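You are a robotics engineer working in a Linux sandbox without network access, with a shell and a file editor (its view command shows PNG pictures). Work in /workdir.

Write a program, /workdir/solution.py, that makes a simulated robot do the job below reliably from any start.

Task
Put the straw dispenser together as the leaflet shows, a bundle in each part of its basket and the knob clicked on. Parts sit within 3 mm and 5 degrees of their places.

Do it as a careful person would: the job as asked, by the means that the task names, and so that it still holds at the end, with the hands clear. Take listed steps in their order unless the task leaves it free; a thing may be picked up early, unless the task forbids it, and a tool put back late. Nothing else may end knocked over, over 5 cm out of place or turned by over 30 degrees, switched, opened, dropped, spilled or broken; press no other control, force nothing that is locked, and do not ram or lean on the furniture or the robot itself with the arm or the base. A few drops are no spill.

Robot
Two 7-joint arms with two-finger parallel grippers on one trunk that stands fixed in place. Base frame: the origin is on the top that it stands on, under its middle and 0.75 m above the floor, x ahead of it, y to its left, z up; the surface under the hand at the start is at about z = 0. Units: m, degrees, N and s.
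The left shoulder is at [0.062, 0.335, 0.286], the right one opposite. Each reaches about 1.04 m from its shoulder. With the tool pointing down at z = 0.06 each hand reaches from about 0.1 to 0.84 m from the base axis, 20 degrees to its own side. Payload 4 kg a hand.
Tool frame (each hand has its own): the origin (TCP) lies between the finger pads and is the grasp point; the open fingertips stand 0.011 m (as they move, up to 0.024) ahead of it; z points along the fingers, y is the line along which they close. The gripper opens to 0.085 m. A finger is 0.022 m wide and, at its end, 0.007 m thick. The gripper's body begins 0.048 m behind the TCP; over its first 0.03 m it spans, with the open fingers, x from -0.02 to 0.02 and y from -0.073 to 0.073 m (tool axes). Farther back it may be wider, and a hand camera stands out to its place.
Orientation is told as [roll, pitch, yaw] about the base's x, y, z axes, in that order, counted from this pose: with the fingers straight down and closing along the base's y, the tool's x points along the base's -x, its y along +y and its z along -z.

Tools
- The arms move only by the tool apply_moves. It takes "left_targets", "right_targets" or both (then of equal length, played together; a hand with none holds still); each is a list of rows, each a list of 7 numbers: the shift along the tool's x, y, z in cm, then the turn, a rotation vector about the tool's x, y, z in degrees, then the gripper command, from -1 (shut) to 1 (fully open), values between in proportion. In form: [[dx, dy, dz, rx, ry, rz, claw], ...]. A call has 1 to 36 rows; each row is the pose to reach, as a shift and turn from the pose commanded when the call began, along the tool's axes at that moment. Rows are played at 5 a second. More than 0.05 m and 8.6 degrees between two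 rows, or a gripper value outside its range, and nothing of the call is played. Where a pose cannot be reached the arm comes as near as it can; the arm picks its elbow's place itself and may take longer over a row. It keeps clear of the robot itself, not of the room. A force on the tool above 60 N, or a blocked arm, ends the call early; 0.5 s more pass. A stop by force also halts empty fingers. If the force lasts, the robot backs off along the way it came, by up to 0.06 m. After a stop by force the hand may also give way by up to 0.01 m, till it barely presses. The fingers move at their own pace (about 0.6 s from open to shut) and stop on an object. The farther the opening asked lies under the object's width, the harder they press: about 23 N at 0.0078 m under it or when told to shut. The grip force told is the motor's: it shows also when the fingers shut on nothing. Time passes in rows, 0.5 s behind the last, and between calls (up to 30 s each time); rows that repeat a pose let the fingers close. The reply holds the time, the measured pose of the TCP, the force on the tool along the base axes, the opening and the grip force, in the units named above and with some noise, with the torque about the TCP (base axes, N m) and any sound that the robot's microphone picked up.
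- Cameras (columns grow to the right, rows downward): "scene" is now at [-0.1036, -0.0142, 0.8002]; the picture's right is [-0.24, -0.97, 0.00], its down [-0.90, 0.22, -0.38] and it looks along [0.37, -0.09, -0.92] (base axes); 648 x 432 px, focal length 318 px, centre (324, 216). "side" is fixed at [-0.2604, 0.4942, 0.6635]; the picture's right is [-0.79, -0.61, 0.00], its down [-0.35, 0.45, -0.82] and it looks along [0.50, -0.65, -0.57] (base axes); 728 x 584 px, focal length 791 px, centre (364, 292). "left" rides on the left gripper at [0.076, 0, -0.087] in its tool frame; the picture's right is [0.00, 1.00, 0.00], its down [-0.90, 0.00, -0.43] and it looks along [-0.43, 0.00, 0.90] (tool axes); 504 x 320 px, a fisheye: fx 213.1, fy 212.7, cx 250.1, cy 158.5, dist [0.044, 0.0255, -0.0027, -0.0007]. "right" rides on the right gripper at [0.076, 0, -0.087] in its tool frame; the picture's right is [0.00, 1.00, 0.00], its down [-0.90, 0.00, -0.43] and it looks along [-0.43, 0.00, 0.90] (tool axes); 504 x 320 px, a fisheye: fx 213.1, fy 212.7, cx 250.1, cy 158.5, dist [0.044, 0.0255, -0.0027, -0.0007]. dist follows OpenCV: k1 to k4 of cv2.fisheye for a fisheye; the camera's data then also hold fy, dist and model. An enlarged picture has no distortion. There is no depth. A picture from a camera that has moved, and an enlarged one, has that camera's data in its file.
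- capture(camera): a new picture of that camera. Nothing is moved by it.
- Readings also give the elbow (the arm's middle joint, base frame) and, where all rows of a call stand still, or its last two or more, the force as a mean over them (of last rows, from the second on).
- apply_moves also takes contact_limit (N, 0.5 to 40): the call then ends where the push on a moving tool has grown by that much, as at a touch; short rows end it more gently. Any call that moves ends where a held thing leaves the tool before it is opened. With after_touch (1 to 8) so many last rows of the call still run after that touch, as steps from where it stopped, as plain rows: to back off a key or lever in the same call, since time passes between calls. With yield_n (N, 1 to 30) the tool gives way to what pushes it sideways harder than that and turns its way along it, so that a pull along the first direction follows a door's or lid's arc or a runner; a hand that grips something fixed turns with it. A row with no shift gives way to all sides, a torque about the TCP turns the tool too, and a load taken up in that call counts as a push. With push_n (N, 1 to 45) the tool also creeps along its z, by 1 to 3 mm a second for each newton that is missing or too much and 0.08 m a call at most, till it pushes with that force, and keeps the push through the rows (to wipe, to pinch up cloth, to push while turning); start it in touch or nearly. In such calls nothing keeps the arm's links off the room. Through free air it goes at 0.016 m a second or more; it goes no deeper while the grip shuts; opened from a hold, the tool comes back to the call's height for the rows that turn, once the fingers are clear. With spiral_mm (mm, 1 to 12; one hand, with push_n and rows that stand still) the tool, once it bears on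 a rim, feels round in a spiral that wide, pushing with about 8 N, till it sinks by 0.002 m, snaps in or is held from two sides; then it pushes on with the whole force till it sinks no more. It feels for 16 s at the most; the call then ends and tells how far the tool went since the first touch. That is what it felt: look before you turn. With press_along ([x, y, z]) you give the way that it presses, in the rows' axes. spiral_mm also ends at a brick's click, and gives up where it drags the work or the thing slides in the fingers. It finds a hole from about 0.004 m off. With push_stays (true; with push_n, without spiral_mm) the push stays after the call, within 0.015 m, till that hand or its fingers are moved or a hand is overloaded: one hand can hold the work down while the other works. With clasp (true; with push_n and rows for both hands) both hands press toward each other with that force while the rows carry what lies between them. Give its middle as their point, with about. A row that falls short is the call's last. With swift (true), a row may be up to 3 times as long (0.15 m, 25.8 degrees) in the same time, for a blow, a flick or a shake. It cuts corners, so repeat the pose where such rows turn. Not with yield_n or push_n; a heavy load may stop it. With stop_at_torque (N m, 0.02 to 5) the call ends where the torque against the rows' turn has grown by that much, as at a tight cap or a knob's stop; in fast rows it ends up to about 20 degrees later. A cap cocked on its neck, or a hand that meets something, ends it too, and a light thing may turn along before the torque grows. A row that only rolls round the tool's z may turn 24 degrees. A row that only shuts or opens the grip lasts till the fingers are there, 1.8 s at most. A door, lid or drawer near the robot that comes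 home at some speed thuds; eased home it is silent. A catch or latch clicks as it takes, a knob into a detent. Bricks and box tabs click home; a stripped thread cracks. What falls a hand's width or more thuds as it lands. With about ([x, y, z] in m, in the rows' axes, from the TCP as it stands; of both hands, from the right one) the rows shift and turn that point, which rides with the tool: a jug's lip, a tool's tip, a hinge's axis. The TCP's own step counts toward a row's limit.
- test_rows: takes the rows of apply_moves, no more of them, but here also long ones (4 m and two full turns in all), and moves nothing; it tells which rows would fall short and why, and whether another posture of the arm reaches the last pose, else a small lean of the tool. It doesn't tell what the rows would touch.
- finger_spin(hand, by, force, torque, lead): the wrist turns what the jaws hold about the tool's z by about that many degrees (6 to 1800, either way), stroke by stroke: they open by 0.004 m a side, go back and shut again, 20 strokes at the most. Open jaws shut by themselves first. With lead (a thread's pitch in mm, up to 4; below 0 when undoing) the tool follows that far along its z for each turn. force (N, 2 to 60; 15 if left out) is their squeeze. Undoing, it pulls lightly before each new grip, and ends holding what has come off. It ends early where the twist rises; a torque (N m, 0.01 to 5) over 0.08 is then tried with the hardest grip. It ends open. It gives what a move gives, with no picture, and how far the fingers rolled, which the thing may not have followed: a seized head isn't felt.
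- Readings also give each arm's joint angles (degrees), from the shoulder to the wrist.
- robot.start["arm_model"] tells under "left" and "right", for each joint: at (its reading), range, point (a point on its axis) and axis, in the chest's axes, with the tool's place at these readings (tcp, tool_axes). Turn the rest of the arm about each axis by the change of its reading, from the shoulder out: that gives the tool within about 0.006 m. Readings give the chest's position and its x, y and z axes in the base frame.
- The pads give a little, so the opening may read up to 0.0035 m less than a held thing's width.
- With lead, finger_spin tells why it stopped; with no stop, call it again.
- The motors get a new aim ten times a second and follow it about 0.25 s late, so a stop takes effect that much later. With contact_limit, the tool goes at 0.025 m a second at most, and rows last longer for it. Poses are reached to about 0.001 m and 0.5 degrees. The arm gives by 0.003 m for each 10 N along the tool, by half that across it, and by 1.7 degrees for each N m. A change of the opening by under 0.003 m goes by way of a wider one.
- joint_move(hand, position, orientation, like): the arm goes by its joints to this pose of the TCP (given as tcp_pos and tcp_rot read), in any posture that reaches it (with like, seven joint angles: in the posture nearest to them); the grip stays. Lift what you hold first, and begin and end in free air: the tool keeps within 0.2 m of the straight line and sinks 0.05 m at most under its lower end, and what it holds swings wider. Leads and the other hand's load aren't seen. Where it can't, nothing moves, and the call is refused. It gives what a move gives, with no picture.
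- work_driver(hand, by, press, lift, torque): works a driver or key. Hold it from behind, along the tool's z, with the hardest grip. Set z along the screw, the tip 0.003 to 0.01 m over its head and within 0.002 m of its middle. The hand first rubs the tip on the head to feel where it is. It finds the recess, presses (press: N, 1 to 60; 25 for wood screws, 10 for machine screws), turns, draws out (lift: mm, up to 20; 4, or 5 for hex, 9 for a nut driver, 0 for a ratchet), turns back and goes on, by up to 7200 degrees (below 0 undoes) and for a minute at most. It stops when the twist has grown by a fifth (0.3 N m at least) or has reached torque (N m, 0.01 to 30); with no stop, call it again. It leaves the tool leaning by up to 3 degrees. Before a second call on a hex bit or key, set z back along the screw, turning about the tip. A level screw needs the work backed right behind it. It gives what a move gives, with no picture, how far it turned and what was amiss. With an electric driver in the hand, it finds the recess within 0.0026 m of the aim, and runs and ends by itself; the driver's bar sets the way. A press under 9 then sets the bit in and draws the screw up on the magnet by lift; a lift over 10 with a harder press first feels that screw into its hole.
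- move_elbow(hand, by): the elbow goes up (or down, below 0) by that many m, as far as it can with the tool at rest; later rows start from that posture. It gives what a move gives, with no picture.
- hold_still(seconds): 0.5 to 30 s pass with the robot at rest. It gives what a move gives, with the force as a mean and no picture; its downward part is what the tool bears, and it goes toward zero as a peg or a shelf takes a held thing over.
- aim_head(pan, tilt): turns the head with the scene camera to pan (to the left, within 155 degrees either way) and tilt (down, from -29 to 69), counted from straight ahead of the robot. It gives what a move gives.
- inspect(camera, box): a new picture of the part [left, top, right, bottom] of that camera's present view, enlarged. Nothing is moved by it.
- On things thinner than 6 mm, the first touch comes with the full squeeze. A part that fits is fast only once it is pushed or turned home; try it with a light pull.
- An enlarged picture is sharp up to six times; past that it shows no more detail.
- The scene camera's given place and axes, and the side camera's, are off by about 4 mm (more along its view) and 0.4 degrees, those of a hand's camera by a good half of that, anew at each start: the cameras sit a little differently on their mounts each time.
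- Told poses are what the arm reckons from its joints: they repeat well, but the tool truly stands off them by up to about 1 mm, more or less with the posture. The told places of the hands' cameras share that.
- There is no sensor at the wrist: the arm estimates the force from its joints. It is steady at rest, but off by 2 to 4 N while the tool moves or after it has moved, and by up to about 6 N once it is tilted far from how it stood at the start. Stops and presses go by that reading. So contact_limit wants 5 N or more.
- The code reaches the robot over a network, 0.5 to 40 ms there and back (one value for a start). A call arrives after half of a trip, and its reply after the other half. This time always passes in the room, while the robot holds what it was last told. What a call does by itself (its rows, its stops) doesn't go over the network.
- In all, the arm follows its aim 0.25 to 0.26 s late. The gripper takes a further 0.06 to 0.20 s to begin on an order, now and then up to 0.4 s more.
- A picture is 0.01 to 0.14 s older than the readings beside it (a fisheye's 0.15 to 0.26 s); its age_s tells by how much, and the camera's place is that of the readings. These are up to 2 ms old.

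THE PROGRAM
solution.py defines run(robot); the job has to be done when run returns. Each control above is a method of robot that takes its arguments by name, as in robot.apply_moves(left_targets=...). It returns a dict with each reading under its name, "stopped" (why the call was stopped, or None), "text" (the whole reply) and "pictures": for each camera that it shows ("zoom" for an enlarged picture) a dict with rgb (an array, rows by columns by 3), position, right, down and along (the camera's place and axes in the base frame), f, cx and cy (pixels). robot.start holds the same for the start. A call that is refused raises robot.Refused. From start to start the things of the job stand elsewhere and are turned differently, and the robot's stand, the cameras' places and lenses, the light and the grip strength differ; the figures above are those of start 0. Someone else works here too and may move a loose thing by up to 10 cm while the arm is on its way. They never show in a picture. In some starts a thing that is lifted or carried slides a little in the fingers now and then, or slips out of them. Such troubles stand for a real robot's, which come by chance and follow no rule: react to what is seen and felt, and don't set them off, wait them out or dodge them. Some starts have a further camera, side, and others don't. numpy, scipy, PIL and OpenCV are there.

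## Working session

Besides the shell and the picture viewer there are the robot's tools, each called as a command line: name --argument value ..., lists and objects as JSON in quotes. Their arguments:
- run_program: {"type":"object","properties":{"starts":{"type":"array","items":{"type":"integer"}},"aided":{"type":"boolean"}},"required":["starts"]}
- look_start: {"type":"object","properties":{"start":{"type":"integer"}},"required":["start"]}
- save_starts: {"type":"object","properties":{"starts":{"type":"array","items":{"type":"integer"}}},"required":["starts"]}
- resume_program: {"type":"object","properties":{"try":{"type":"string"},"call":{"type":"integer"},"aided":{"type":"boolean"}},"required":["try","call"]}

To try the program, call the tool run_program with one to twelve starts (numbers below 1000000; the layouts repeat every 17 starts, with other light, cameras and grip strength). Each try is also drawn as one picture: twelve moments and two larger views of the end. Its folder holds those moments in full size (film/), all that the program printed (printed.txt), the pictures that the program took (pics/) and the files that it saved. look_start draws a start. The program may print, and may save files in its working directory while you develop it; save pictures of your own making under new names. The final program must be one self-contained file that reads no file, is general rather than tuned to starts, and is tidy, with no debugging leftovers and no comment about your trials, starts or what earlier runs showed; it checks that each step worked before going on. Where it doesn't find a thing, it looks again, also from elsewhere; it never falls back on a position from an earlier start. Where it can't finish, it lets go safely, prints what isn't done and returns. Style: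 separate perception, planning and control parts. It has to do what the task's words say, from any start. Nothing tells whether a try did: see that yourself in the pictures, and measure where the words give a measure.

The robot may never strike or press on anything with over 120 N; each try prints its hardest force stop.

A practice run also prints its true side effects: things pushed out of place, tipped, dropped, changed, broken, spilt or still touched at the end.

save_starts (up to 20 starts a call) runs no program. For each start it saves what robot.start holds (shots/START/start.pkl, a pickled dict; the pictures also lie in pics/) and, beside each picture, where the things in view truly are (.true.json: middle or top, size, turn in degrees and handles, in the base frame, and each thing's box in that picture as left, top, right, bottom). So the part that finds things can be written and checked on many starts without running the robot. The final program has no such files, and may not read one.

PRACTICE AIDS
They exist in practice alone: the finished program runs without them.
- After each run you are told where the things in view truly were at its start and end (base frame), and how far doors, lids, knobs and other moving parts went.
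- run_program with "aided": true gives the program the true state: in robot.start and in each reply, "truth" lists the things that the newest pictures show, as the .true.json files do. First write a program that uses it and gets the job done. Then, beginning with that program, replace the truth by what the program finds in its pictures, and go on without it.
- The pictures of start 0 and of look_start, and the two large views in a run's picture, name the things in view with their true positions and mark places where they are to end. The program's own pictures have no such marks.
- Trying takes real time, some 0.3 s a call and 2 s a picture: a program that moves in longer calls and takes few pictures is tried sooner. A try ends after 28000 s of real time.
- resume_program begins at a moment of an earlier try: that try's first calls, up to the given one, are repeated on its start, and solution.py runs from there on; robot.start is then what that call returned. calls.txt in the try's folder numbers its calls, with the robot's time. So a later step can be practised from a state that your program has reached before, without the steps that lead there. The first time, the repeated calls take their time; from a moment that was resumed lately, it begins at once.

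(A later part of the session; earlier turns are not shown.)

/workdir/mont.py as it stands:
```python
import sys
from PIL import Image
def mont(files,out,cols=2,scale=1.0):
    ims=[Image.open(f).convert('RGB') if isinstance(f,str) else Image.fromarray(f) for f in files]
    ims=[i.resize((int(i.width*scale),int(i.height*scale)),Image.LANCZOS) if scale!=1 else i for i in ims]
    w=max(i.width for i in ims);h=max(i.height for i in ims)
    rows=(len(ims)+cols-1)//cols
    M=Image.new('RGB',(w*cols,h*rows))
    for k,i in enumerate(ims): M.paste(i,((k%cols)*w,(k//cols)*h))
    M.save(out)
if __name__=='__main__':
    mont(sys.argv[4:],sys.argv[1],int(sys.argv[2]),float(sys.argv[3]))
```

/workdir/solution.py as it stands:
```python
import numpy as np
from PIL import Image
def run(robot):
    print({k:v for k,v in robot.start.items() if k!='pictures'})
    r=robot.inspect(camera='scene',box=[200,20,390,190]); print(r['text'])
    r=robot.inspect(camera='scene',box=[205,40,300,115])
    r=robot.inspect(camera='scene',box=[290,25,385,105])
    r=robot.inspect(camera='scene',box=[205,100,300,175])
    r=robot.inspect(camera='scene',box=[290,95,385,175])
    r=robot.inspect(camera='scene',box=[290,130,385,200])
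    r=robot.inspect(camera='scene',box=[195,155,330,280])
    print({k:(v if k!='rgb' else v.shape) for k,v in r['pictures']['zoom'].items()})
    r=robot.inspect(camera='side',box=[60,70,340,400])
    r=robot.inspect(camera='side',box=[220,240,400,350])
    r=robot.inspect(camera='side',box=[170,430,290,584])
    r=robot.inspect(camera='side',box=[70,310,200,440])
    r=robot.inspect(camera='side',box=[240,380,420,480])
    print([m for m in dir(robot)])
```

```bash
cd /workdir; mkdir -p dev; cat > dev/base.py <<'E'
import numpy as np, pickle, cv2, time
from scipy.spatial.transform import Rotation as Rot
R0=np.diag([-1.,1,-1])
def rpy2R(r): return Rot.from_euler('xyz',r,degrees=True).as_matrix()@R0
def down(yaw,pitch=0): return Rot.from_euler('xyz',[0,pitch,yaw],degrees=True).as_matrix()@R0
def R2rpy(R): return Rot.from_matrix(R@R0.T).as_euler('xyz',degrees=True)
class Dev:
    def __init__(s,robot):
        s.r=robot; s.last=robot.start; s.claw={'left':1.,'right':1.}; s.log=[]
    def pose(s,h): return np.array(s.last[h+'_tcp_pos']),rpy2R(s.last[h+'_tcp_rot'])
    def go(s,h,p=None,R=None,claw=None,step=0.04,hold=0,show=False,**kw):
        p0,Ra=s.pose(h)
        p=p0 if p is None else np.array(p,float); R=Ra if R is None else R
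        if claw is not None: s.claw[h]=claw
        d=Ra.T@(p-p0); w=Rot.from_matrix(Ra.T@R).as_rotvec(degrees=True)
        n=int(max(1,np.ceil(np.linalg.norm(d)/step),np.ceil(np.linalg.norm(w)/8)))
        rows=[[*(d*100*k/n),*(w*k/n),s.claw[h]] for k in range(1,n+1)]
        rows+= [rows[-1]]*hold
        rows=[[float(v) for v in r] for r in rows]
        s.last=s.r.apply_moves(**{h+'_targets':rows},**kw)
        p1,R1=s.pose(h)
        print('go',h,np.round(p,4),'err mm',np.round((p1-p)*1000,1),'deg',np.round(Rot.from_matrix(R1@R.T).as_rotvec(degrees=True),2),'F',s.last[h+'_contact_force'],'w',s.last[h+'_gripper_width'],s.last['stopped'],'t',s.last['time'],list(s.last.get('pictures',{})))
        if show: print(s.last['text'])
        return s.last
    def zoom(s,cam,X,half=0.06,pic=None):
        pic=pic or s.r.capture(camera=cam)['pictures'][cam]
        v=np.array([np.dot(np.array(X)-pic['position'],pic[k]) for k in('right','down','along')])
        if 'dist' in pic:
            th=np.arctan2(np.hypot(v[0],v[1]),v[2]);k=pic['dist']
            td=th*(1+k[0]*th**2+k[1]*th**4+k[2]*th**6+k[3]*th**8)
            u=np.array([pic['cx'],pic['cy']])+v[:2]/np.hypot(v[0],v[1])*td*pic['f']
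        else: u=np.array([pic['cx'],pic['cy']])+v[:2]/v[2]*pic['f']
        hh=half/np.linalg.norm(v)*pic['f'];H,W=pic['rgb'].shape[:2]
        box=[u[0]-hh*W/H,u[1]-hh,u[0]+hh*W/H,u[1]+hh]
        box=[int(round(np.clip(b,0,m))) for b,m in zip(box,(W,H,W,H))]
        r=s.r.inspect(camera=cam,box=box)
        z=r['pictures']['zoom']
        print('zoom',cam,box,{k:(v if k!='rgb' else v.shape) for k,v in z.items()})
        return z
def truth(r,name): return [t for t in r['truth'] if t['name']==name]
E
cat dev/base.py - > solution.py <<'E'
def run(robot):
    d=Dev(robot); T=robot.start
    r=d.go('right',[0.35,-0.24,0.30],down(0),show=True)
    foot=truth(T,'dispenser foot')[0]['centre']
    d.go('right',[foot[0]+0.02,foot[1],0.12],down(0),hold=2)
    d.zoom('right',foot,0.07)
    d.go('right',[foot[0]+0.02,foot[1],0.25],down(0))
    b=truth(T,'lift basket')[0]['centre']
    d.go('right',[b[0]+0.04,b[1],0.25],down(0))
    d.go('right',[b[0]+0.04,b[1],0.19],down(0))
    d.zoom('right',[b[0],b[1],0.07],0.05)
    j=truth(T,'clear straw jar')[0]['centre']
    d.go('right',[j[0]+0.02,j[1],0.19],down(0))
    d.zoom('right',j,0.06)
    d.go('right',[0.35,-0.24,0.30],down(0),claw=-1,hold=3,show=True)
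    robot.capture(camera='right')
    robot.inspect(camera='right',box=[170,150,330,270])
    k=truth(T,'lift knob')[0]['centre']
    d.go('left',[k[0],k[1],0.3],down(0))
    d.go('left',[k[0]+0.02,k[1],0.2],down(0))
    d.zoom('left',k,0.05)
    d.go('left',[0.36,0.113,0.17],down(0))
    d.zoom('left',[0.358,0.113,0.1],0.05)
    l=truth(T,'domed lid')[0]['centre']
    d.go('left',[0.2,0.16,0.25],down(0))
    print(robot.test_rows(left_targets=[[9,0,15,0,0,0,1]])['text'])
    d.go('left',[l[0]+0.04,l[1],0.12],down(0),show=True)
    d.zoom('left',l,0.04)
    r=robot.aim_head(pan=0,tilt=69); print(r['text'],list(r['pictures']))
    r=robot.hold_still(seconds=0.5); print(r['text'],list(r['pictures']))
E
```

```text
(no output)
```

run_program --starts '[1]' --aided true

```text
start 1: the program ran to its end; ended at 19 s after 29 calls; force stops 0; side effects: none; picture: runs/004_start1/film.png
truly, at the start (base frame, m): dispenser foot middle [0.302, -0.241, 0.011], turned 129.0 degrees; clear straw jar middle [0.245, 0.013, 0.067], turned -99.0 degrees; lift basket middle [0.238, -0.107, 0.076], turned 49.0 degrees; straw bundle middle [0.358, 0.165, 0.059], turned -90.0 degrees; straw bundle middle [0.358, 0.113, 0.059], turned -90.0 degrees; straw bundle middle [0.358, 0.061, 0.059], turned -90.0 degrees; domed lid middle [0.108, 0.146, 0.011], turned -166.0 degrees; lift knob middle [0.447, 0.155, 0.012], turned -149.0 degrees; straw board middle [0.31, 0.065, 0.02], turned -90.0 degrees; standing paper napkin middle [0.349, -0.44, 0.09], its own corners [[0.348, -0.408, 0.04], [0.353, -0.472, 0.04], [0.355, -0.482, 0.138], [0.342, -0.398, 0.138]], 8% lying open; straw dispenser leaflet middle [0.521, -0.13, 0.133], turned -91.0 degrees; napkin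 box base middle [0.489, 0.286, 0.007], turned -90.0 degrees; full napkin box middle [0.35, -0.44, 0.035], turned -82.0 degrees; boxed napkin stack middle [0.35, -0.44, 0.022]; napkin box middle [0.646, 0.261, 0.03], turned -97.0 degrees; full napkin box base middle [0.35, -0.44, 0.007], turned -82.0 degrees
truly, at the end (base frame, m): dispenser foot middle [0.302, -0.241, 0.011], turned 129.0 degrees; clear straw jar middle [0.245, 0.013, 0.067], turned -99.0 degrees; lift basket middle [0.238, -0.107, 0.076], turned 49.0 degrees; straw bundle middle [0.358, 0.165, 0.059], turned -90.0 degrees; straw bundle middle [0.358, 0.113, 0.059], turned -90.0 degrees; straw bundle middle [0.358, 0.061, 0.059], turned -90.0 degrees; domed lid middle [0.108, 0.146, 0.011], turned -166.0 degrees; lift knob middle [0.447, 0.155, 0.012], turned -149.0 degrees; straw board middle [0.31, 0.065, 0.02], turned -90.0 degrees; standing paper napkin middle [0.349, -0.44, 0.09], its own corners [[0.348, -0.408, 0.04], [0.353, -0.472, 0.04], [0.355, -0.482, 0.138], [0.342, -0.398, 0.138]], 8% lying open; straw dispenser leaflet middle [0.521, -0.13, 0.133], turned -91.0 degrees; full napkin box middle [0.35, -0.44, 0.035], turned -82.0 degrees; boxed napkin stack middle [0.35, -0.44, 0.022]; full napkin box base middle [0.35, -0.44, 0.007], turned -82.0 degrees; salt shaker middle [0.57, -0.4, 0.044], turned -90.0 degrees; napkin box base middle [0.489, 0.286, 0.007], turned -90.0 degrees
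[1.1, 0.3, 2.8]
left_torque: [-0.03, 0.16, -0.06]
left_gripper_width: 0.0853
left_grip_force: 0.0
left_joint angles: [32.3, 9.4, -35.1, 142.7, 10.3, 30.2, 103.7]
left_elbow: [0.1181, 0.3008, 0.7021]
right_tcp_pos: [0.35, -0.2405, 0.3]
right_tcp_rot: [0.1, -0.1, 0.0]
right_contact_force: [2.0, -1.4, 1.6]
right_torque: [0.28, 0.44, 0.08]
right_gripper_width: 0.0
right_grip_force: 25.4
right_joint angles: [131.7, -44.8, 64.8, 109.0, 39.7, 93.0, 107.2]
right_elbow: [0.2611, -0.5419, 0.588]
left joints allow a turn about the tool's z of: [170.0, -300.0]
chest position: [0.0, -0.0001, 0.2856]
chest axes: [[1.0, 0.0, 0.0], [0.0, 1.0, 0.0], [0.0, 0.0, 1.0]]
head pan, tilt: [-17.5, 64.5]
zoom left [183, 61, 318, 146] {'position': array([0.072 , 0.1449, 0.2078]), 'right': array([-0.0048,  1.    ,  0.004 ]), 'down': array([0.9058, 0.0028, 0.4237]), 'along': array([ 0.4237,  0.0056, -0.9058]), 'f': 724.9, 'cx': 250.2, 'cy': 455.4, 'age_s': 0.225, 'rgb': (504, 504, 3)}
time: 18.0
left_tcp_pos: [0.1474, 0.1461, 0.1203]
left_tcp_rot: [0.2, 0.3, 0.3]
left_contact_force: [2.0, 1.0, 2.1]
left_torque: [-0.14, 0.34, 0.02]
left_gripper_width: 0.0853
left_grip_force: 0.0
left_joint angles: [32.4, 9.5, -35.1, 142.7, 10.4, 30.2, 103.6]
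left_elbow: [0.1192, 0.2998, 0.7011]
right_tcp_pos: [0.3499, -0.2405, 0.2999]
right_tcp_rot: [0.1, -0.1, 0.0]
right_contact_force: [1.6, -1.1, 1.3]
right_torque: [0.23, 0.34, 0.11]
right_gripper_width: 0.0
right_grip_force: 25.8
right_joint angles: [131.7, -44.8, 64.7, 109.0, 39.7, 93.0, 107.2]
right_elbow: [0.2611, -0.5419, 0.588]
chest position: [0.0, -0.0001, 0.2856]
chest axes: [[1.0, 0.0, 0.0], [0.0, 1.0, 0.0], [0.0, 0.0, 1.0]]
head pan, tilt: [0.1, 68.7] []
time: 19.0
left_tcp_pos: [0.1474, 0.1461, 0.1203]
left_tcp_rot: [0.2, 0.3, 0.3]
left_contact_force: [2.1, 0.8, 1.9]
left_mean force: [2.03, 0.91, 1.88]
left_torque: [-0.1, 0.35, 0.01]
left_gripper_width: 0.0853
left_grip_force: 0.1
left_joint angles: [32.4, 9.5, -35.1, 142.7, 10.4, 30.2, 103.6]
left_elbow: [0.1192, 0.2998, 0.7011]
right_tcp_pos: [0.35, -0.2405, 0.2999]
right_tcp_rot: [0.1, -0.1, 0.0]
right_contact_force: [1.7, -1.3, 1.6]
right_mean force: [1.67, -1.21, 1.41]
right_torque: [0.28, 0.32, 0.09]
right_gripper_width: 0.0
right_grip_force: 25.9
right_joint angles: [131.7, -44.8, 64.7, 109.0, 39.7, 93.0, 107.2]
right_elbow: [0.2611, -0.5419, 0.588]
chest position: [0.0, -0.0001, 0.2856]
chest axes: [[1.0, 0.0, 0.0], [0.0, 1.0, 0.0], [0.0, 0.0, 1.0]]
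head pan, tilt: [0.1, 68.7] []
```

```bash
cd /workdir; R=$(ls -d runs/* | tail -1); cut -c1-400 $R/printed.txt; ls $R/pics | grep png | tr '\n' ' '; cat $R/calls.txt | head -20 | cut -c1-200
```

```text
go right [ 0.35 -0.24  0.3 ] err mm [-0.7 -0.2 -0.5] deg [-0.1  0.2  0.1] F [1.0, 0.9, 0.0] w 0.0853 None t 0.9 []
time: 0.9
left_tcp_pos: [0.4507, 0.0902, 0.2615]
left_tcp_rot: [0.0, 0.0, -0.1]
left_contact_force: [-0.7, 1.2, 1.8]
left_torque: [-0.25, -0.1, -0.01]
left_gripper_width: 0.0853
left_grip_force: 0.0
left_joint angles: [12.9, 25.3, -27.9, 85.9, 12.2, 71.9, 137.8]
left_elbow: [0.2338, 0.297, 0.668]
right_tcp_pos: [0.3493, -0.2402, 0.2995]
right_tcp_rot: [-0.1, 0.2, 0.1]
right_contact_force: [1.0, 0.9, 0.0]
right_torque: [-0.09, 0.27, 0.02]
right_gripper_width: 0.0853
right_grip_force: 0.0
right_joint angles: [119.8, -26.6, 75.8, 108.9, 26.1, 79.4, 129.3]
right_elbow: [0.16, -0.483, 0.6649]
right joints allow a turn about the tool's z of: [330.0, -90.0]
chest position: [0.0, -0.0001, 0.2856]
chest axes: [[1.0, 0.0, 0.0], [0.0, 1.0, 0.0], [0.0, 0.0, 1.0]]
head pan, tilt: [-17.5, 64.5]
go right [ 0.322 -0.241  0.12 ] err mm [ 1.  -0.1  0.6] deg [ 0.1 -0.3 -0.3] F [2.4, 0.4, -0.9] w 0.0853 None t 2.9 []
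zoom right [133, 48, 364, 195] {'position': array([ 0.2467, -0.2399,  0.207 ]), 'right': array([0.0053, 1.    , 0.0022]), 'down': array([ 0.901 , -0.0058,  0.4338]), 'along': array([ 4.339e-01, -3.000e-04, -9.010e-01]), 'f': 391.0, 'cx': 256.0, 'cy': 335.9, 'age_s': 0.19, 'rgb': (504, 504, 3)}
go right [ 0.322 -0.241  0.25 ] err mm [ 0.3  0.4 -0.5] deg [ 0.2 -0.1  0.1] F [-0.5, -0.1, -2.3] w 0.0853 None t 4.2 []
go right [ 0.278 -0.107  0.25 ] err mm [-0.1  0.4  0.3] deg [-0.3  0.   0. ] F [0.4, -1.4, -0.6] w 0.0853 None t 5.5 []
go right [ 0.278 -0.107  0.19 ] err mm [-0.9  0.1 -0.1] deg [-0.   0.1  0.1] F [-0.1, -0.4, 0.2] w 0.0853 None t 6.5 []
zoom right [170, 50, 329, 152] {'position': array([ 0.2015, -0.1065,  0.2771]), 'right': array([-0.0019,  1.    ,  0.    ]), 'down': array([0.9034, 0.0017, 0.4289]), 'along': array([ 4.289e-01,  8.000e-04, -9.034e-01]), 'f': 598.6, 'cx': 253.9, 'cy': 433.2, 'age_s': 0.181, 'rgb': (504, 504, 3)}
go right [0.265 0.013 0.19 ] err mm [  7.6 -62.5  -0.4] deg [ 0.1  0.1 -0. ] F [-0.2, -0.7, -0.6] w 0.0853 None t 8.1 []
zoom right [221, 56, 401, 171] {'position': array([ 0.197 , -0.0492,  0.2765]), 'right': array([-7.0e-04,  1.0e+00,  1.7e-03]), 'down': array([ 9.042e-01, -1.000e-04,  4.272e-01]), 'along': array([ 0.4272,  0.0019, -0.9042]), 'f': 485.1, 'cx': 71.3, 'cy': 382.4, 'age_s': 0.2, 'rgb': (504, 504, 3)}
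go right [ 0.35 -0.24  0.3 ] err mm [-0.1 -0.5 -0.1] deg [ 0.1 -0.1  0. ] F [-0.4, 0.1, -0.3] w 0.0 None t 10.4 []
time: 10.4
left_tcp_pos: [0.4507, 0.0901, 0.2614]
left_tcp_rot: [0.0, 0.0, -0.1]
left_contact_force: [1.2, -0.8, 2.3]
left_mean force: [0.96, -0.91, 2.1]
left_torque: [0.01, 0.16, -0.04]
left_gripper_width: 0.0853
left_grip_force: 0.0
left_joint angles: [12.9, 25.3, -27.9, 85.8, 12.2, 71.9, 137.8]
left_elbow: [0.2339, 0.297, 0.668]
right_tcp_pos: [0.3499, -0.2405, 0.2999]
right_tcp_rot: [0.1, -0.1, 0.0]
right_contact_force: [-0.4, 0.1, -0.3]
right_mean force: [-0.85, -0.34, -0.07]
right_torque: [-0.03, 0.09, 0.07]
right_gripper_width: 0.0
right_grip_force: 25.5
right_joint angles: [131.7, -44.8, 64.7, 109.0, 39.7, 93.0, 107.2]
right_elbow: [0.261, -0.5417, 0.588]
right joints allow a turn about the tool's z of: [330.0, -90.0]
chest position: [0.0, -0.0001, 0.2856]
chest axes: [[1.0, 0.0, 0.0], [0.0, 1.0, 0.0], [0.0, 0.0, 1.0]]
head pan, tilt: [-17.5, 64.5]
go left [0.447 0.155 0.3  ] err mm [-0.4  1.   0.5] deg [-0.2 -0.1 -0.1] F [0.6, -2.4, 0.8] w 0.0853 None t 11.4 []
go left [0.467 0.155 0.2  ] err mm [ 0.1  0.1 -0.3] deg [ 0.   0.1 -0.1] F [0.8, 0.2, 3.0] w 0.0853 None t 12.5 []
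zoom left [191, 69, 310, 145] {'position': array([0.3914, 0.1544, 0.2872]), 'right': array([3.e-04, 1.e+00, 8.e-04]), 'down': array([ 9.038e-01, -6.000e-04,  4.280e-01]), 'along': array([ 4.280e-01,  6.000e-04, -9.038e-01]), 'f': 837.0, 'cx': 250.2, 'cy': 468.6, 'age_s': 0.232, 'rgb': (504, 504, 3)}
go left [0.36  0.113 0.17 ] err mm [ 0.  -0.5 -0.3] deg [ 0.2 -0.3  0. ] F [3.6, 1.3, 0.8] w 0.0853 None t 13.7 []
zoom left [154, 95, 348, 219] {'position': array([0.2841, 0.1119, 0.2567]), 'right': array([-0.0011,  1.    ,  0.0032]), 'down': array([ 9.012e-01, -3.000e-04,  4.333e-01]), 'along': array([ 0.4333,  0.0033, -0.9012]), 'f': 506.9, 'cx': 249.2, 'cy': 256.0, 'age_s': 0.23, 'rgb': (504, 504, 3)}
go left [0.2  0.16 0.25] err mm [ 0.  -0.6  0.9] deg [-0.2  0.   0. ] F [0.9, -0.8, -0.9] w 0.0853 None t 15.2 []
left hand would fall short: row 1 (row 1: joint 4 at its end (1 is at the shoulder); short by 0.028 m and 0.0 degrees; no clear posture reaches the last pose from here; it does with the tool turned by [0.0, 15.0, 0.0] degrees about the base axes)
go left [0.148 0.146 0.12 ] err mm [-0.6  0.2  0.7] deg [0.1 0.3 0.2] F [1.1, 0.3, 2.8] w 0.0853 None t 16.7 []
time: 16.7
left_tcp_pos: [0.1474, 0.1462, 0.1207]
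left_tcp_rot: [0.1, 0.3, 0.2]
left_contact_force: [1.1, 0.3, 2.8]
left_torque: [-0.03, 0.16, -0.06]
left_gripper_width: 0.0853
left_grip_force: 0.0
left_joint angles: [32.3, 9.4, -35.1, 142.7, 10.3, 30.2, 103.7]
left_elbow: [0.1181, 0.3008, 0.7021]
right_tcp_pos: [0.35, -0.2405, 0.3]
right_tcp_rot: [0.1, -0.1, 0.0]
right_contact_force: [2.0, -1.4, 1.6]
right_torque: [0.28, 0.44, 0.08]
right_gripper_width: 0.0
right_grip_force: 25.4
right_joint angles: [131.7, -44.8, 64.8, 109.0, 39.7, 93.0, 107.2]
right_elbow: [0.2611, -0.5419, 0.588]
left joints allow a turn about the tool's z of: [170.0, -300.0]
chest position: [0.0, -0.0001, 0.2856]
chest axes: [[1.0, 0.0, 0.0], [0.0, 1.0, 0.0], [0.0, 0.0, 1.0]]
head pan, tilt: [-17.5, 64.5]
zoom left [183, 61, 318, 146] {'position': array([0.072 , 0.1449, 0.2078]), 'right': array([-0.0048,  1.    ,  0.004 ]), 'down': array([0.9058, 0.0028, 0.4237]), 'along': array([ 0.4237,  0.0056, -0.9058]), 'f': 724.9, 'cx': 250.2, 'cy': 455.4, 'age_s': 0.225, 'rgb': (504, 504, 3)}
time: 18.0
left_tcp_pos: [0.1474, 0.1461, 0.1203]
left_tcp_rot: [0.2, 0.3, 0.3]
left_contact_force: [2.0, 1.0, 2.1]
left_torque: [-0.14, 0.34, 0.02]
left_gripper_width: 0.0853
left_grip_force: 0.0
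left_joint angles: [32.4, 9.5, -35.1, 142.7, 10.4, 30.2, 103.6]
left_elbow: [0.1192, 0.2998, 0.7011]
right_tcp_pos: [0.3499, -0.2405, 0.2999]
right_tcp_rot: [0.1, -0.1, 0.0]
right_contact_force: [1.6, -1.1, 1.3]
right_torque: [0.23, 0.34, 0.11]
right_gripper_width: 0.0
right_grip_force: 25.8
right_joint angles: [131.7, -44.8, 64.7, 109.0, 39.7, 93.0, 107.2]
right_elbow: [0.2611, -0.5419, 0.588]
chest position: [0.0, -0.0001, 0.2856]
chest axes: [[1.0, 0.0, 0.0], [0.0, 1.0, 0.0], [0.0, 0.0, 1.0]]
head pan, tilt: [0.1, 68.7] []
time: 19.0
left_tcp_pos: [0.1474, 0.1461, 0.1203]
left_tcp_rot: [0.2, 0.3, 0.3]
left_contact_force: [2.1, 0.8, 1.9]
left_mean force: [2.03, 0.91, 1.88]
left_torque: [-0.1, 0.35, 0.01]
left_gripper_width: 0.0853
left_grip_force: 0.1
left_joint angles: [32.4, 9.5, -35.1, 142.7, 10.4, 30.2, 103.6]
left_elbow: [0.1192, 0.2998, 0.7011]
right_tcp_pos: [0.35, -0.2405, 0.2999]
right_tcp_rot: [0.1, -0.1, 0.0]
right_contact_force: [1.7, -1.3, 1.6]
right_mean force: [1.67, -1.21, 1.41]
right_torque: [0.28, 0.32, 0.09]
right_gripper_width: 0.0
right_grip_force: 25.9
right_joint angles: [131.7, -44.8, 64.7, 109.0, 39.7, 93.0, 107.2]
right_elbow: [0.2611, -0.5419, 0.588]
chest position: [0.0, -0.0001, 0.2856]
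chest axes: [[1.0, 0.0, 0.0], [0.0, 1.0, 0.0], [0.0, 0.0, 1.0]]
head pan, tilt: [0.1, 68.7] []
000_left.png 000_right.png 000_scene.png 000_side.png 003_right.png 004_zoom.png 009_right.png 010_zoom.png 012_right.png 013_zoom.png 015_right.png 016_zoom.png 020_left.png 021_zoom.png 023_left.png 024_zoom.png 029_left.png 030_zoom.png 1 0.9 s apply_moves
2 2.9 s apply_moves
3 2.9 s capture
4 2.9 s inspect
5 4.2 s apply_moves
6 5.5 s apply_moves
7 6.5 s apply_moves
8 6.5 s capture
9 6.5 s inspect
10 8.1 s apply_moves
11 8.1 s capture
12 8.1 s inspect
13 10.4 s apply_moves
14 10.4 s capture
15 10.4 s inspect
16 11.4 s apply_moves
17 12.5 s apply_moves
18 12.5 s capture
19 12.5 s inspect
20 13.7 s apply_moves
```

```bash
cd /workdir; P=runs/004_start1/pics; python3 mont.py tmp/a.png 4 0.9 $P/0{04,10,13,16,21,24,30}_zoom.png $P/015_right.png
```

```text
(no output)
```

View /workdir/tmp/a.png

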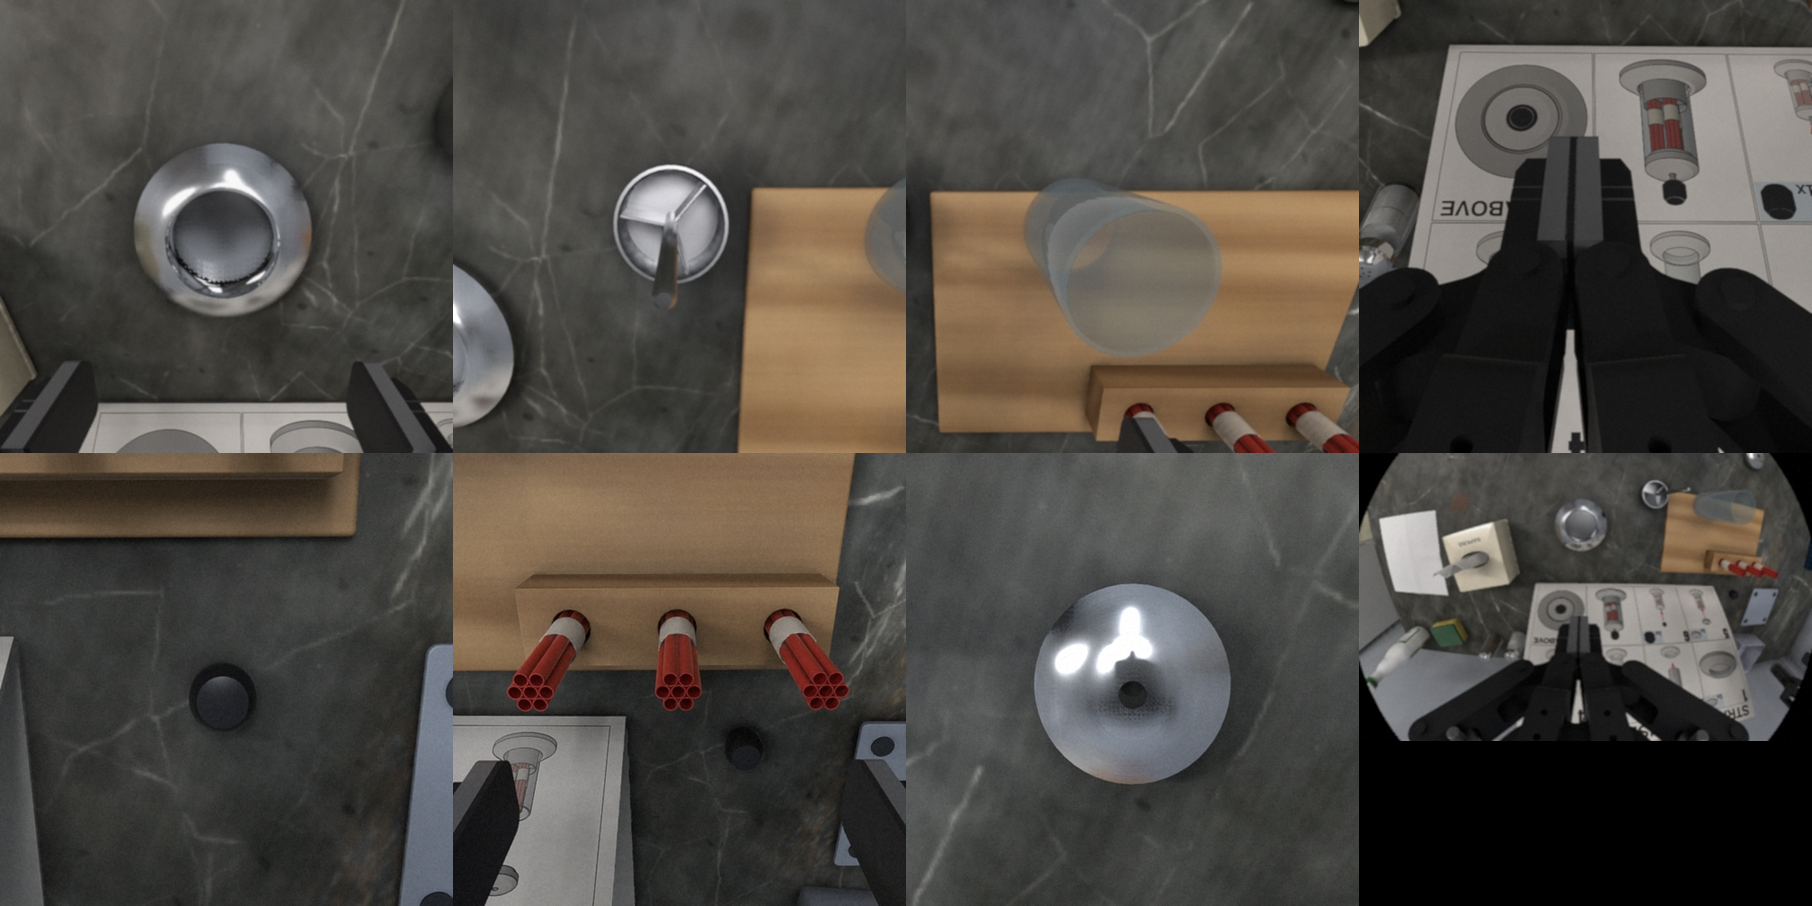

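```bash
cd /workdir; sed -i "s/        print('zoom',cam,box.*/        pass/; s/,'t',s.last\['time'\],list(s.last.get('pictures',{})))/,[l for l in s.last['text'].split('\\\\n') if not l.startswith(('left_','right_','chest','head','time','left j','right j'))])/" dev/base.py; cat dev/base.py - > solution.py <<'E'
import json
def ahead(w): return 0.024-(0.0572-np.sqrt(0.0572**2-(w/2-0.0055)**2))
def cl(w): return w/0.085*2-1
def run(robot):
    d=Dev(robot); T=robot.start; h='left'
    side=T['pictures']['side']
    def shot(X,half=0.09):
        d.zoom('side',X,half,side)
    def tr(names):
        r=robot.capture(camera='scene')
        for t in r['truth']:
            if any(n in t['name'] for n in names): print('   ',t['name'],t['centre'],t['yaw'],t['tilt'])
    d.go('right',[0.35,-0.5,0.35],down(0))
    c=lambda n:np.array(truth(T,n)[0]['centre'])
    foot=c('dispenser foot'); jar=c('clear straw jar'); bas=c('lift basket'); lid=c('domed lid'); knob=c('lift knob')
    for X,hh in((foot,0.05),(jar,0.075),(bas,0.09),(lid,0.03),(knob,0.025)): shot(X,hh)
    P=lambda a,z:[a[0],a[1],z]
    def pick(a,z,w,yaw=0,zs=0.3):
        d.go(h,P(a,zs),down(yaw),claw=cl(w))
        d.go(h,P(a,z+0.02),down(yaw))
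        d.go(h,P(a,z),down(yaw),step=0.01,hold=1)
        d.go(h,claw=-1,hold=3)
        print('width',d.last[h+'_gripper_width'],d.last[h+'_grip_force'])
        d.go(h,P(a,zs),down(yaw))
    def inhand(z=0.04,half=0.06):
        p,R=d.pose(h); d.zoom(h,p+R[:,2]*z,half)
    # jar
    pick(jar,0.108,0.085)
    d.go(h,P(foot,0.3),down(0)); d.go(h,P(foot,0.14),down(0),hold=2); inhand(0.04,0.08)
    d.go(h,P(foot,0.10),down(0),step=0.004,contact_limit=8)
    shot(foot,0.06);tr(['jar','foot'])
    d.go(h,hold=6,push_n=20);tr(['jar','foot'])
    d.go(h,claw=1,hold=2); d.go(h,P(foot,0.3),down(0));tr(['jar','foot'])
    # basket
    pick(bas,0.15,0.04,zs=0.33)
    d.go(h,P(foot,0.33),down(0)); d.go(h,P(foot,0.285),down(0),hold=2); inhand(0.08,0.08)
    d.go(h,P(foot,0.14),down(0),step=0.005,contact_limit=8)
    shot(foot+[0,0,0.07],0.1);tr(['jar','foot','basket'])
    d.go(h,claw=cl(0.03),hold=2); d.go(h,P(foot,0.3),down(0));tr(['jar','foot','basket'])
    d.go(h,[foot[0]+0.06,foot[1],0.22],down(0),claw=1,hold=2); d.zoom(h,P(foot,0.06),0.05)
    d.go(h,[foot[0],foot[1],0.22],down(0),hold=2); d.zoom(h,P(foot,0.1),0.06)
E
```

```text
(no output)
```

run_program --starts '[8]' --aided true

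```text
start 8: the program crashed; ended at 13 s after 16 calls; force stops 0; side effects: none; picture: runs/005_start8/film.png
truly, at the start (base frame, m): dispenser foot middle [0.268, -0.188, 0.011], turned -93.0 degrees; clear straw jar middle [0.267, -0.07, 0.059], turned -155.0 degrees; lift basket middle [0.134, 0.1, 0.076], turned 56.0 degrees; straw bundle middle [0.358, 0.265, 0.059], turned -90.0 degrees; straw bundle middle [0.358, 0.213, 0.059], turned -90.0 degrees; straw bundle middle [0.358, 0.161, 0.059], turned -90.0 degrees; domed lid middle [0.237, 0.266, 0.019], turned 155.0 degrees; lift knob middle [0.184, -0.096, 0.012], turned -133.0 degrees; straw dispenser leaflet middle [0.534, -0.006, 0.133], turned -86.0 degrees; napkin box base middle [0.466, 0.384, 0.007], turned -83.0 degrees; napkin box middle [0.624, 0.378, 0.03], turned -90.0 degrees; salt shaker middle [0.57, -0.3, 0.044], turned -90.0 degrees; straw board middle [0.31, 0.165, 0.02], turned -90.0 degrees; standing paper napkin middle [0.349, -0.34, 0.09], its own corners [[0.348, -0.308, 0.04], [0.353, -0.372, 0.04], [0.355, -0.382, 0.138], [0.342, -0.298, 0.138]], 8% lying open; pepper shaker middle [0.58, -0.37, 0.044], turned -90.0 degrees; full napkin box middle [0.35, -0.34, 0.035], turned -82.0 degrees
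truly, at the end (base frame, m): dispenser foot middle [0.268, -0.188, 0.011], turned -93.0 degrees; clear straw jar middle [0.267, -0.07, 0.059], turned -155.0 degrees; lift basket middle [0.134, 0.1, 0.076], turned 56.0 degrees; straw bundle middle [0.358, 0.265, 0.059], turned -90.0 degrees; straw bundle middle [0.358, 0.213, 0.059], turned -90.0 degrees; straw bundle middle [0.358, 0.161, 0.059], turned -90.0 degrees; domed lid middle [0.237, 0.266, 0.019], turned 155.0 degrees; lift knob middle [0.184, -0.096, 0.012], turned -133.0 degrees; straw dispenser leaflet middle [0.534, -0.006, 0.133], turned -86.0 degrees; standing paper napkin middle [0.349, -0.34, 0.09], its own corners [[0.348, -0.308, 0.04], [0.353, -0.372, 0.04], [0.355, -0.382, 0.138], [0.342, -0.298, 0.138]], 8% lying open; straw board middle [0.31, 0.165, 0.02], turned -90.0 degrees; full napkin box middle [0.35, -0.34, 0.035], turned -82.0 degrees; open paper napkin middle [0.34, -0.58, 0.001], its own corners [[0.243, -0.468, 0.0], [0.228, -0.677, 0.0], [0.437, -0.692, 0.0], [0.452, -0.483, 0.0]], 100% lying open; boxed napkin stack middle [0.35, -0.34, 0.022]; full napkin box base middle [0.35, -0.34, 0.007], turned -82.0 degrees; spray bottle middle [0.59, -0.66, 0.135], turned 110.0 degrees
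 left [ 0.267 -0.07   0.3  ] err mm [22.  41.1 -3.5] deg [ 0.1 -0.2 -0.2] F [1.6, -0.6, -1.0] w 0.0851 None ['left hand out of reach, approached as far as the arm can: row 12 (row 12: joint 6, 7 at its end (1 is at the shoulder); short by 0.009 m and 0.0 degrees)']
go left [ 0.267 -0.07   0.128] err mm [10.9 20.8 85.8] deg [-0.  -0.1 -0.1] F [1.0, -1.0, 0.2] w 0.0851 None ["left hand out of reach, approached as far as the arm can: row 3 (row 3: the arm would meet the robot's body; short by 0.019 m and 0.0 degrees)"]
go left [ 0.267 -0.07   0.108] err mm [ 11.   21.  104.3] deg [ 0.   0.  -0.1] F [-0.7, -0.2, 0.0] w 0.0851 None ["left hand out of reach, approached as far as the arm can: row 1 (row 1: the arm would meet the robot's body; short by 0.009 m and 0.0 degrees)"]
go left [ 0.278  -0.049   0.2123] err mm [-0.1  0.  -0.1] deg [0. 0. 0.] F [-0.1, -0.3, 0.8] w 0.0 None []
width 0.0 27.6
go left [ 0.267 -0.07   0.3  ] err mm [  8.5  17.9 -67.7] deg [-0.1 -0.1 -0.2] F [-0.2, 0.8, -1.4] w 0.0 None ['left hand out of reach, approached as far as the arm can: row 1 (row 1: joint 6, 7 at its end (1 is at the shoulder); short by 0.011 m and 0.0 degrees)']
go left [ 0.268 -0.188  0.3  ] err mm [  7.7 135.  -67.9] deg [-0.6 -0.1 -0.7] F [-0.1, 0.4, 0.5] w 0.0 None ['left hand out of reach, approached as far as the arm can: row 1 (row 1: joint 6, 7 at its end (1 is at the shoulder); short by 0.037 m and 0.0 degrees)']
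go left [ 0.268 -0.188  0.14 ] err mm [  7.8 132.8  90. ] deg [-0.5 -0.1 -0.7] F [0.0, 1.3, 0.3] w 0.0 None ['left hand out of reach, approached as far as the arm can: row 1 (row 1: joint 6, 7 at its end (1 is at the shoulder); short by 0.03 m and 0.0 degrees)']
Traceback (most recent call last):
  File "solution.py", line 70, in run
    d.go(h,P(foot,0.10),down(0),step=0.004,contact_limit=8)
    ~~~~^^^^^^^^^^^^^^^^^^^^^^^^^^^^^^^^^^^^^^^^^^^^^^^^^^^
  File "solution.py", line 20, in go
    s.last=s.r.apply_moves(**{h+'_targets':rows},**kw)
           ~~~~~~~~~~~~~~~^^^^^^^^^^^^^^^^^^^^^^^^^^^^
Refused: the rows must be a list of 1 to 36 entries
```

```bash
cd /workdir; R=$(ls -d runs/* | tail -1); cut -c1-300 $R/printed.txt | head -24; python3 mont.py tmp/a.png 4 0.66 $R/pics/*zoom.png; wc -l $R/calls.txt
```

```text
go right [ 0.35 -0.5   0.35] err mm [0.7 0.5 0.4] deg [ 0.  -0.1  0. ] F [-0.3, 0.4, 0.3] w 0.0851 None []
go left [ 0.267 -0.07   0.3  ] err mm [22.  41.1 -3.5] deg [ 0.1 -0.2 -0.2] F [1.6, -0.6, -1.0] w 0.0851 None ['left hand out of reach, approached as far as the arm can: row 12 (row 12: joint 6, 7 at its end (1 is at the shoulder); short by 0.009 m and 0.0 degrees)']
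go left [ 0.267 -0.07   0.128] err mm [10.9 20.8 85.8] deg [-0.  -0.1 -0.1] F [1.0, -1.0, 0.2] w 0.0851 None ["left hand out of reach, approached as far as the arm can: row 3 (row 3: the arm would meet the robot's body; short by 0.019 m and 0.0 degrees)"]
go left [ 0.267 -0.07   0.108] err mm [ 11.   21.  104.3] deg [ 0.   0.  -0.1] F [-0.7, -0.2, 0.0] w 0.0851 None ["left hand out of reach, approached as far as the arm can: row 1 (row 1: the arm would meet the robot's body; short by 0.009 m and 0.0 degrees)"]
go left [ 0.278  -0.049   0.2123] err mm [-0.1  0.  -0.1] deg [0. 0. 0.] F [-0.1, -0.3, 0.8] w 0.0 None []
width 0.0 27.6
go left [ 0.267 -0.07   0.3  ] err mm [  8.5  17.9 -67.7] deg [-0.1 -0.1 -0.2] F [-0.2, 0.8, -1.4] w 0.0 None ['left hand out of reach, approached as far as the arm can: row 1 (row 1: joint 6, 7 at its end (1 is at the shoulder); short by 0.011 m and 0.0 degrees)']
go left [ 0.268 -0.188  0.3  ] err mm [  7.7 135.  -67.9] deg [-0.6 -0.1 -0.7] F [-0.1, 0.4, 0.5] w 0.0 None ['left hand out of reach, approached as far as the arm can: row 1 (row 1: joint 6, 7 at its end (1 is at the shoulder); short by 0.037 m and 0.0 degrees)']
go left [ 0.268 -0.188  0.14 ] err mm [  7.8 132.8  90. ] deg [-0.5 -0.1 -0.7] F [0.0, 1.3, 0.3] w 0.0 None ['left hand out of reach, approached as far as the arm can: row 1 (row 1: joint 6, 7 at its end (1 is at the shoulder); short by 0.03 m and 0.0 degrees)']
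Traceback (most recent call last):
  File "solution.py", line 70, in run
    d.go(h,P(foot,0.10),down(0),step=0.004,contact_limit=8)
    ~~~~^^^^^^^^^^^^^^^^^^^^^^^^^^^^^^^^^^^^^^^^^^^^^^^^^^^
  File "solution.py", line 20, in go
    s.last=s.r.apply_moves(**{h+'_targets':rows},**kw)
           ~~~~~~~~~~~~~~~^^^^^^^^^^^^^^^^^^^^^^^^^^^^
15 runs/005_start8/calls.txt
```

View /workdir/tmp/a.png

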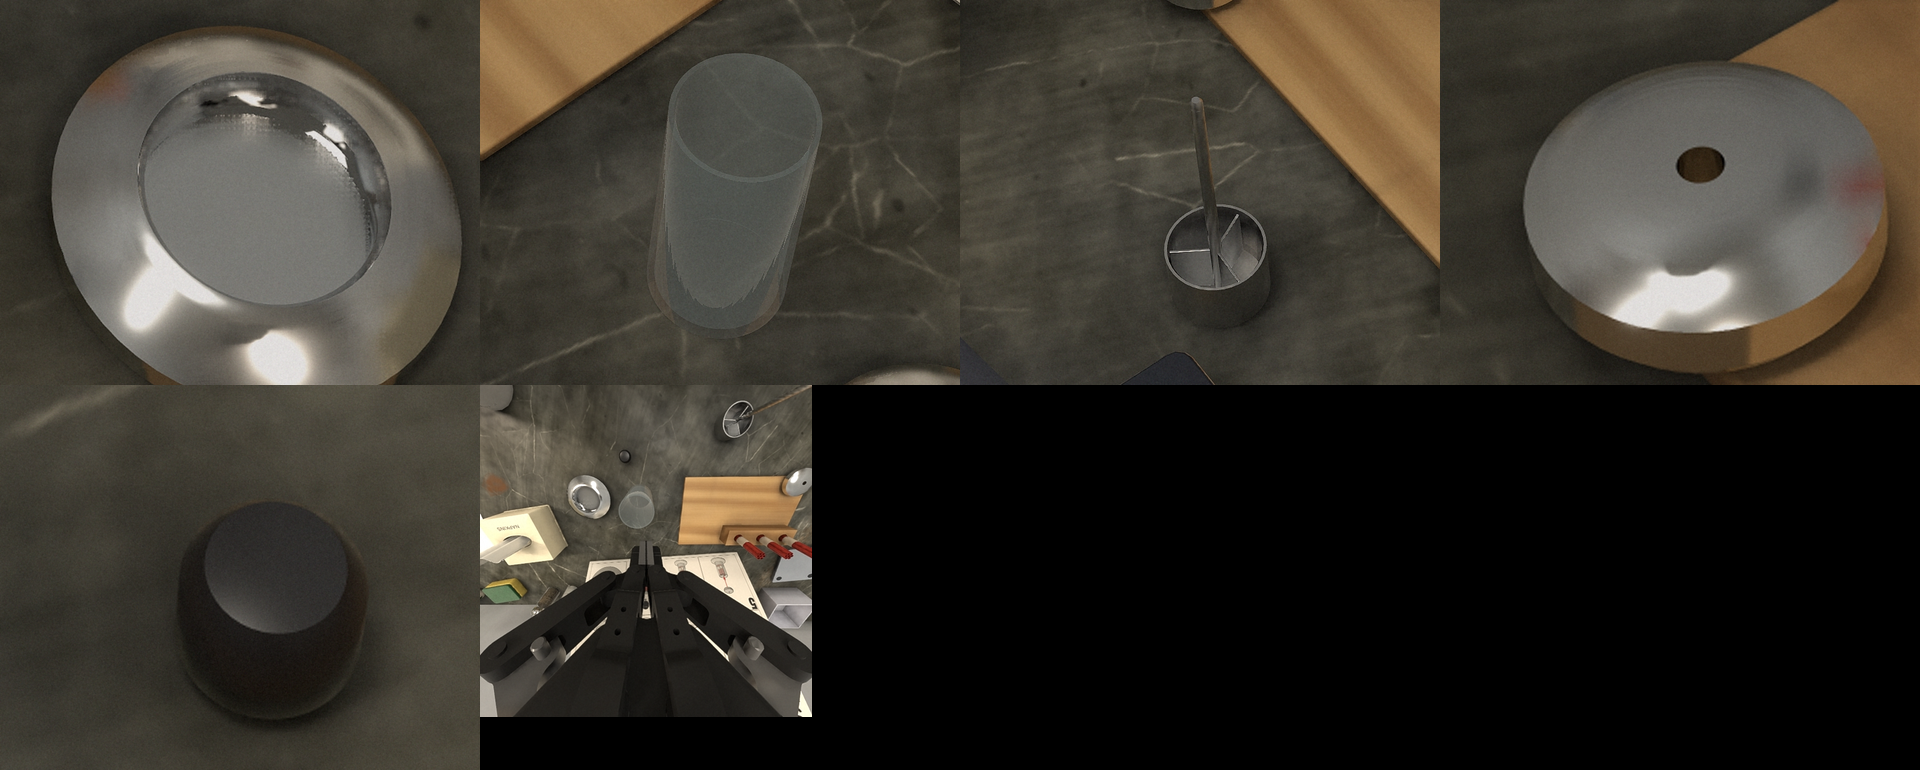

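```bash
cd /workdir
cat > dev/kin.py <<'E'
class Kinematics:
    def __init__(self, model, chest):
        self.at = np.radians(model['at'])
        self.limit = np.radians(model['range'])
        self.point = np.array(model['point']) + chest
        self.axis = np.array(model['axis'], float)
        self.axis /= np.linalg.norm(self.axis, axis=1)[:, None]
        self.tcp = np.array(model['tcp']) + chest
        self.tool = Rot.from_matrix(np.array(model['tool_axes']).T).as_matrix()
    def forward(self, q):
        R, t = np.eye(3), np.zeros(3)
        points, axes = [], []
        for p, a, d in zip(self.point, self.axis, q - self.at):
            points.append(R @ p + t); axes.append(R @ a)
            S = cv2.Rodrigues(a * d)[0]
            t = t + R @ (p - S @ p); R = R @ S
        return R @ self.tcp + t, R @ self.tool, np.array(points), np.array(axes)
E
cat dev/base.py dev/kin.py - > tmp/t.py <<'E'
st=pickle.load(open('shots/1/start.pkl','rb'))
np.set_printoptions(precision=4,suppress=True,linewidth=150)
for h in('left','right'):
    K=Kinematics(st['arm_model'][h],np.array(st['chest position']))
    p,R,P,A=K.forward(np.zeros(7)); print(h,p,R.ravel()); print(np.c_[P,A])
    q={'right':[131.7, -44.8, 64.7, 109.0, 39.7, 93.0, 107.2],'left':[32.3, 9.4, -35.1, 142.7, 10.3, 30.2, 103.7]}[h]
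    p,R,P,A=K.forward(np.radians(q)); print(p,R2rpy(R),P[3])
for s in range(17):
    st=pickle.load(open(f'shots/{s}/start.pkl','rb')); print(s,st['left_joint angles'],st['right_joint angles'],st['left_elbow'][1],st['left_tcp_rot'][2])
E
python3 tmp/t.py; python3 mont.py tmp/a.png 3 0.8 shots/{3,6,13}/pics/000_side.png shots/{1002,1005,999998}/pics/000_side.png
```

```text
left [0.0602 0.3287 1.3302] [-1.      0.      0.0002 -0.     -1.      0.0001  0.0002  0.0001  1.    ]
[[ 0.06    0.3299  0.1573  0.      0.     -1.    ]
 [ 0.06    0.3352  0.2856 -0.      1.      0.    ]
 [ 0.06    0.3417  0.496   0.      0.      1.    ]
 [ 0.0601  0.3352  0.7064  0.      1.     -0.    ]
 [ 0.06    0.3289  0.9148  0.0001  0.0001  1.    ]
 [ 0.0601  0.3287  1.0207 -0.      1.     -0.0001]
 [ 0.0601  0.3286  1.1881  0.0002  0.0001  1.    ]]
[0.1477 0.1457 0.1203] [0.1147 0.2931 0.312 ] [0.1185 0.3006 0.7013]
right [ 0.06   -0.3289  1.3301] [-1.     -0.0002 -0.0001  0.0002 -1.     -0.0001 -0.0001 -0.0001  1.    ]
[[ 0.06   -0.3301  0.1573  0.      0.      1.    ]
 [ 0.06   -0.3355  0.2856  0.      1.      0.    ]
 [ 0.0601 -0.3418  0.496   0.      0.0001 -1.    ]
 [ 0.0601 -0.3355  0.7063  0.0001  1.      0.    ]
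 [ 0.06   -0.3291  0.9147  0.0001  0.0001 -1.    ]
 [ 0.06   -0.329   1.0207  0.0001  1.      0.    ]
 [ 0.06   -0.3288  1.1881  0.0001  0.0001 -1.    ]]
[ 0.3494 -0.2409  0.2997] [ 0.0556 -0.0773  0.0204] [ 0.2612 -0.5424  0.5882]
0 [27.7, 12.8, -14.7, 86.8, 3.2, 80.7, 137.6] [-26.6, 31.2, -63.6, 84.9, 28.1, 81.0, 142.0] 0.292 -0.1
1 [12.8, 25.3, -27.9, 85.9, 12.1, 71.9, 137.8] [112.6, -29.3, 71.0, 104.1, 28.1, 86.7, 134.2] 0.297 -0.1
2 [-42.3, 30.5, -73.4, 93.7, 29.8, 78.5, 144.8] [9.3, 35.7, -32.4, 69.4, 18.6, 79.8, 140.0] 0.477 0.0
3 [-45.6, 38.7, -89.6, 90.3, 38.8, 89.5, 135.6] [15.9, 22.4, -22.9, 80.0, 8.7, 79.3, 141.2] 0.5221 0.1
4 [-15.4, 13.1, -40.8, 99.8, 9.0, 70.4, 152.3] [35.6, 15.6, -8.6, 82.3, 2.3, 82.3, 135.8] 0.3611 0.0
5 [0.4, 23.8, -39.2, 91.4, 15.7, 70.4, 137.5] [-28.4, 30.6, -66.7, 81.5, 28.0, 85.8, 142.7] 0.336 0.0
6 [4.3, 22.2, -34.8, 86.6, 12.9, 75.2, 139.6] [-36.3, 35.7, -78.8, 86.5, 35.0, 86.3, 137.4] 0.325 0.0
7 [11.2, 24.3, -28.1, 87.9, 11.8, 70.8, 139.0] [-27.4, 31.5, -66.6, 81.9, 28.7, 85.0, 141.5] 0.3031 -0.1
8 [40.1, 32.4, 72.2, 91.4, -31.3, 79.3, -144.4] [11.3, 34.8, -29.6, 65.5, 16.4, 83.6, 141.8] 0.189 -0.2
9 [126.2, -29.9, 78.2, 96.3, 29.2, 90.3, 130.5] [13.1, 21.7, -26.0, 79.0, 9.4, 81.4, 141.1] 0.4889 0.0
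10 [-27.2, 34.2, -70.1, 81.9, 32.1, 85.8, 138.2] [-18.9, 31.7, -55.6, 84.3, 26.3, 77.8, 141.7] 0.4441 0.0
11 [28.2, 41.5, -16.2, 47.0, 10.6, 92.6, 140.0] [-19.0, 9.9, 21.9, 88.1, -3.7, 82.6, -138.9] 0.2039 0.0
12 [-40.2, 33.9, -74.1, 95.4, 33.4, 76.7, 140.6] [9.5, 23.3, -30.8, 83.9, 12.1, 76.1, 138.8] 0.486 -0.1
13 [-28.5, 24.4, -57.8, 81.8, 20.5, 85.0, 151.3] [-22.4, 32.7, -62.5, 82.1, 28.9, 82.3, 140.0] 0.4179 0.0
14 [-17.4, 29.7, -53.2, 81.0, 23.6, 80.9, 144.0] [1.3, 21.1, -36.3, 88.6, 12.8, 74.5, 140.8] 0.3991 0.1
15 [24.4, 13.3, -18.9, 88.0, 4.4, 79.4, 136.4] [-38.2, 35.0, -79.9, 86.5, 34.5, 87.1, 138.4] 0.2962 0.0
16 [-46.9, 36.7, -84.4, 95.4, 37.1, 82.3, 138.1] [9.9, 24.6, -30.5, 87.3, 13.0, 71.5, 137.8] 0.5179 0.1
```

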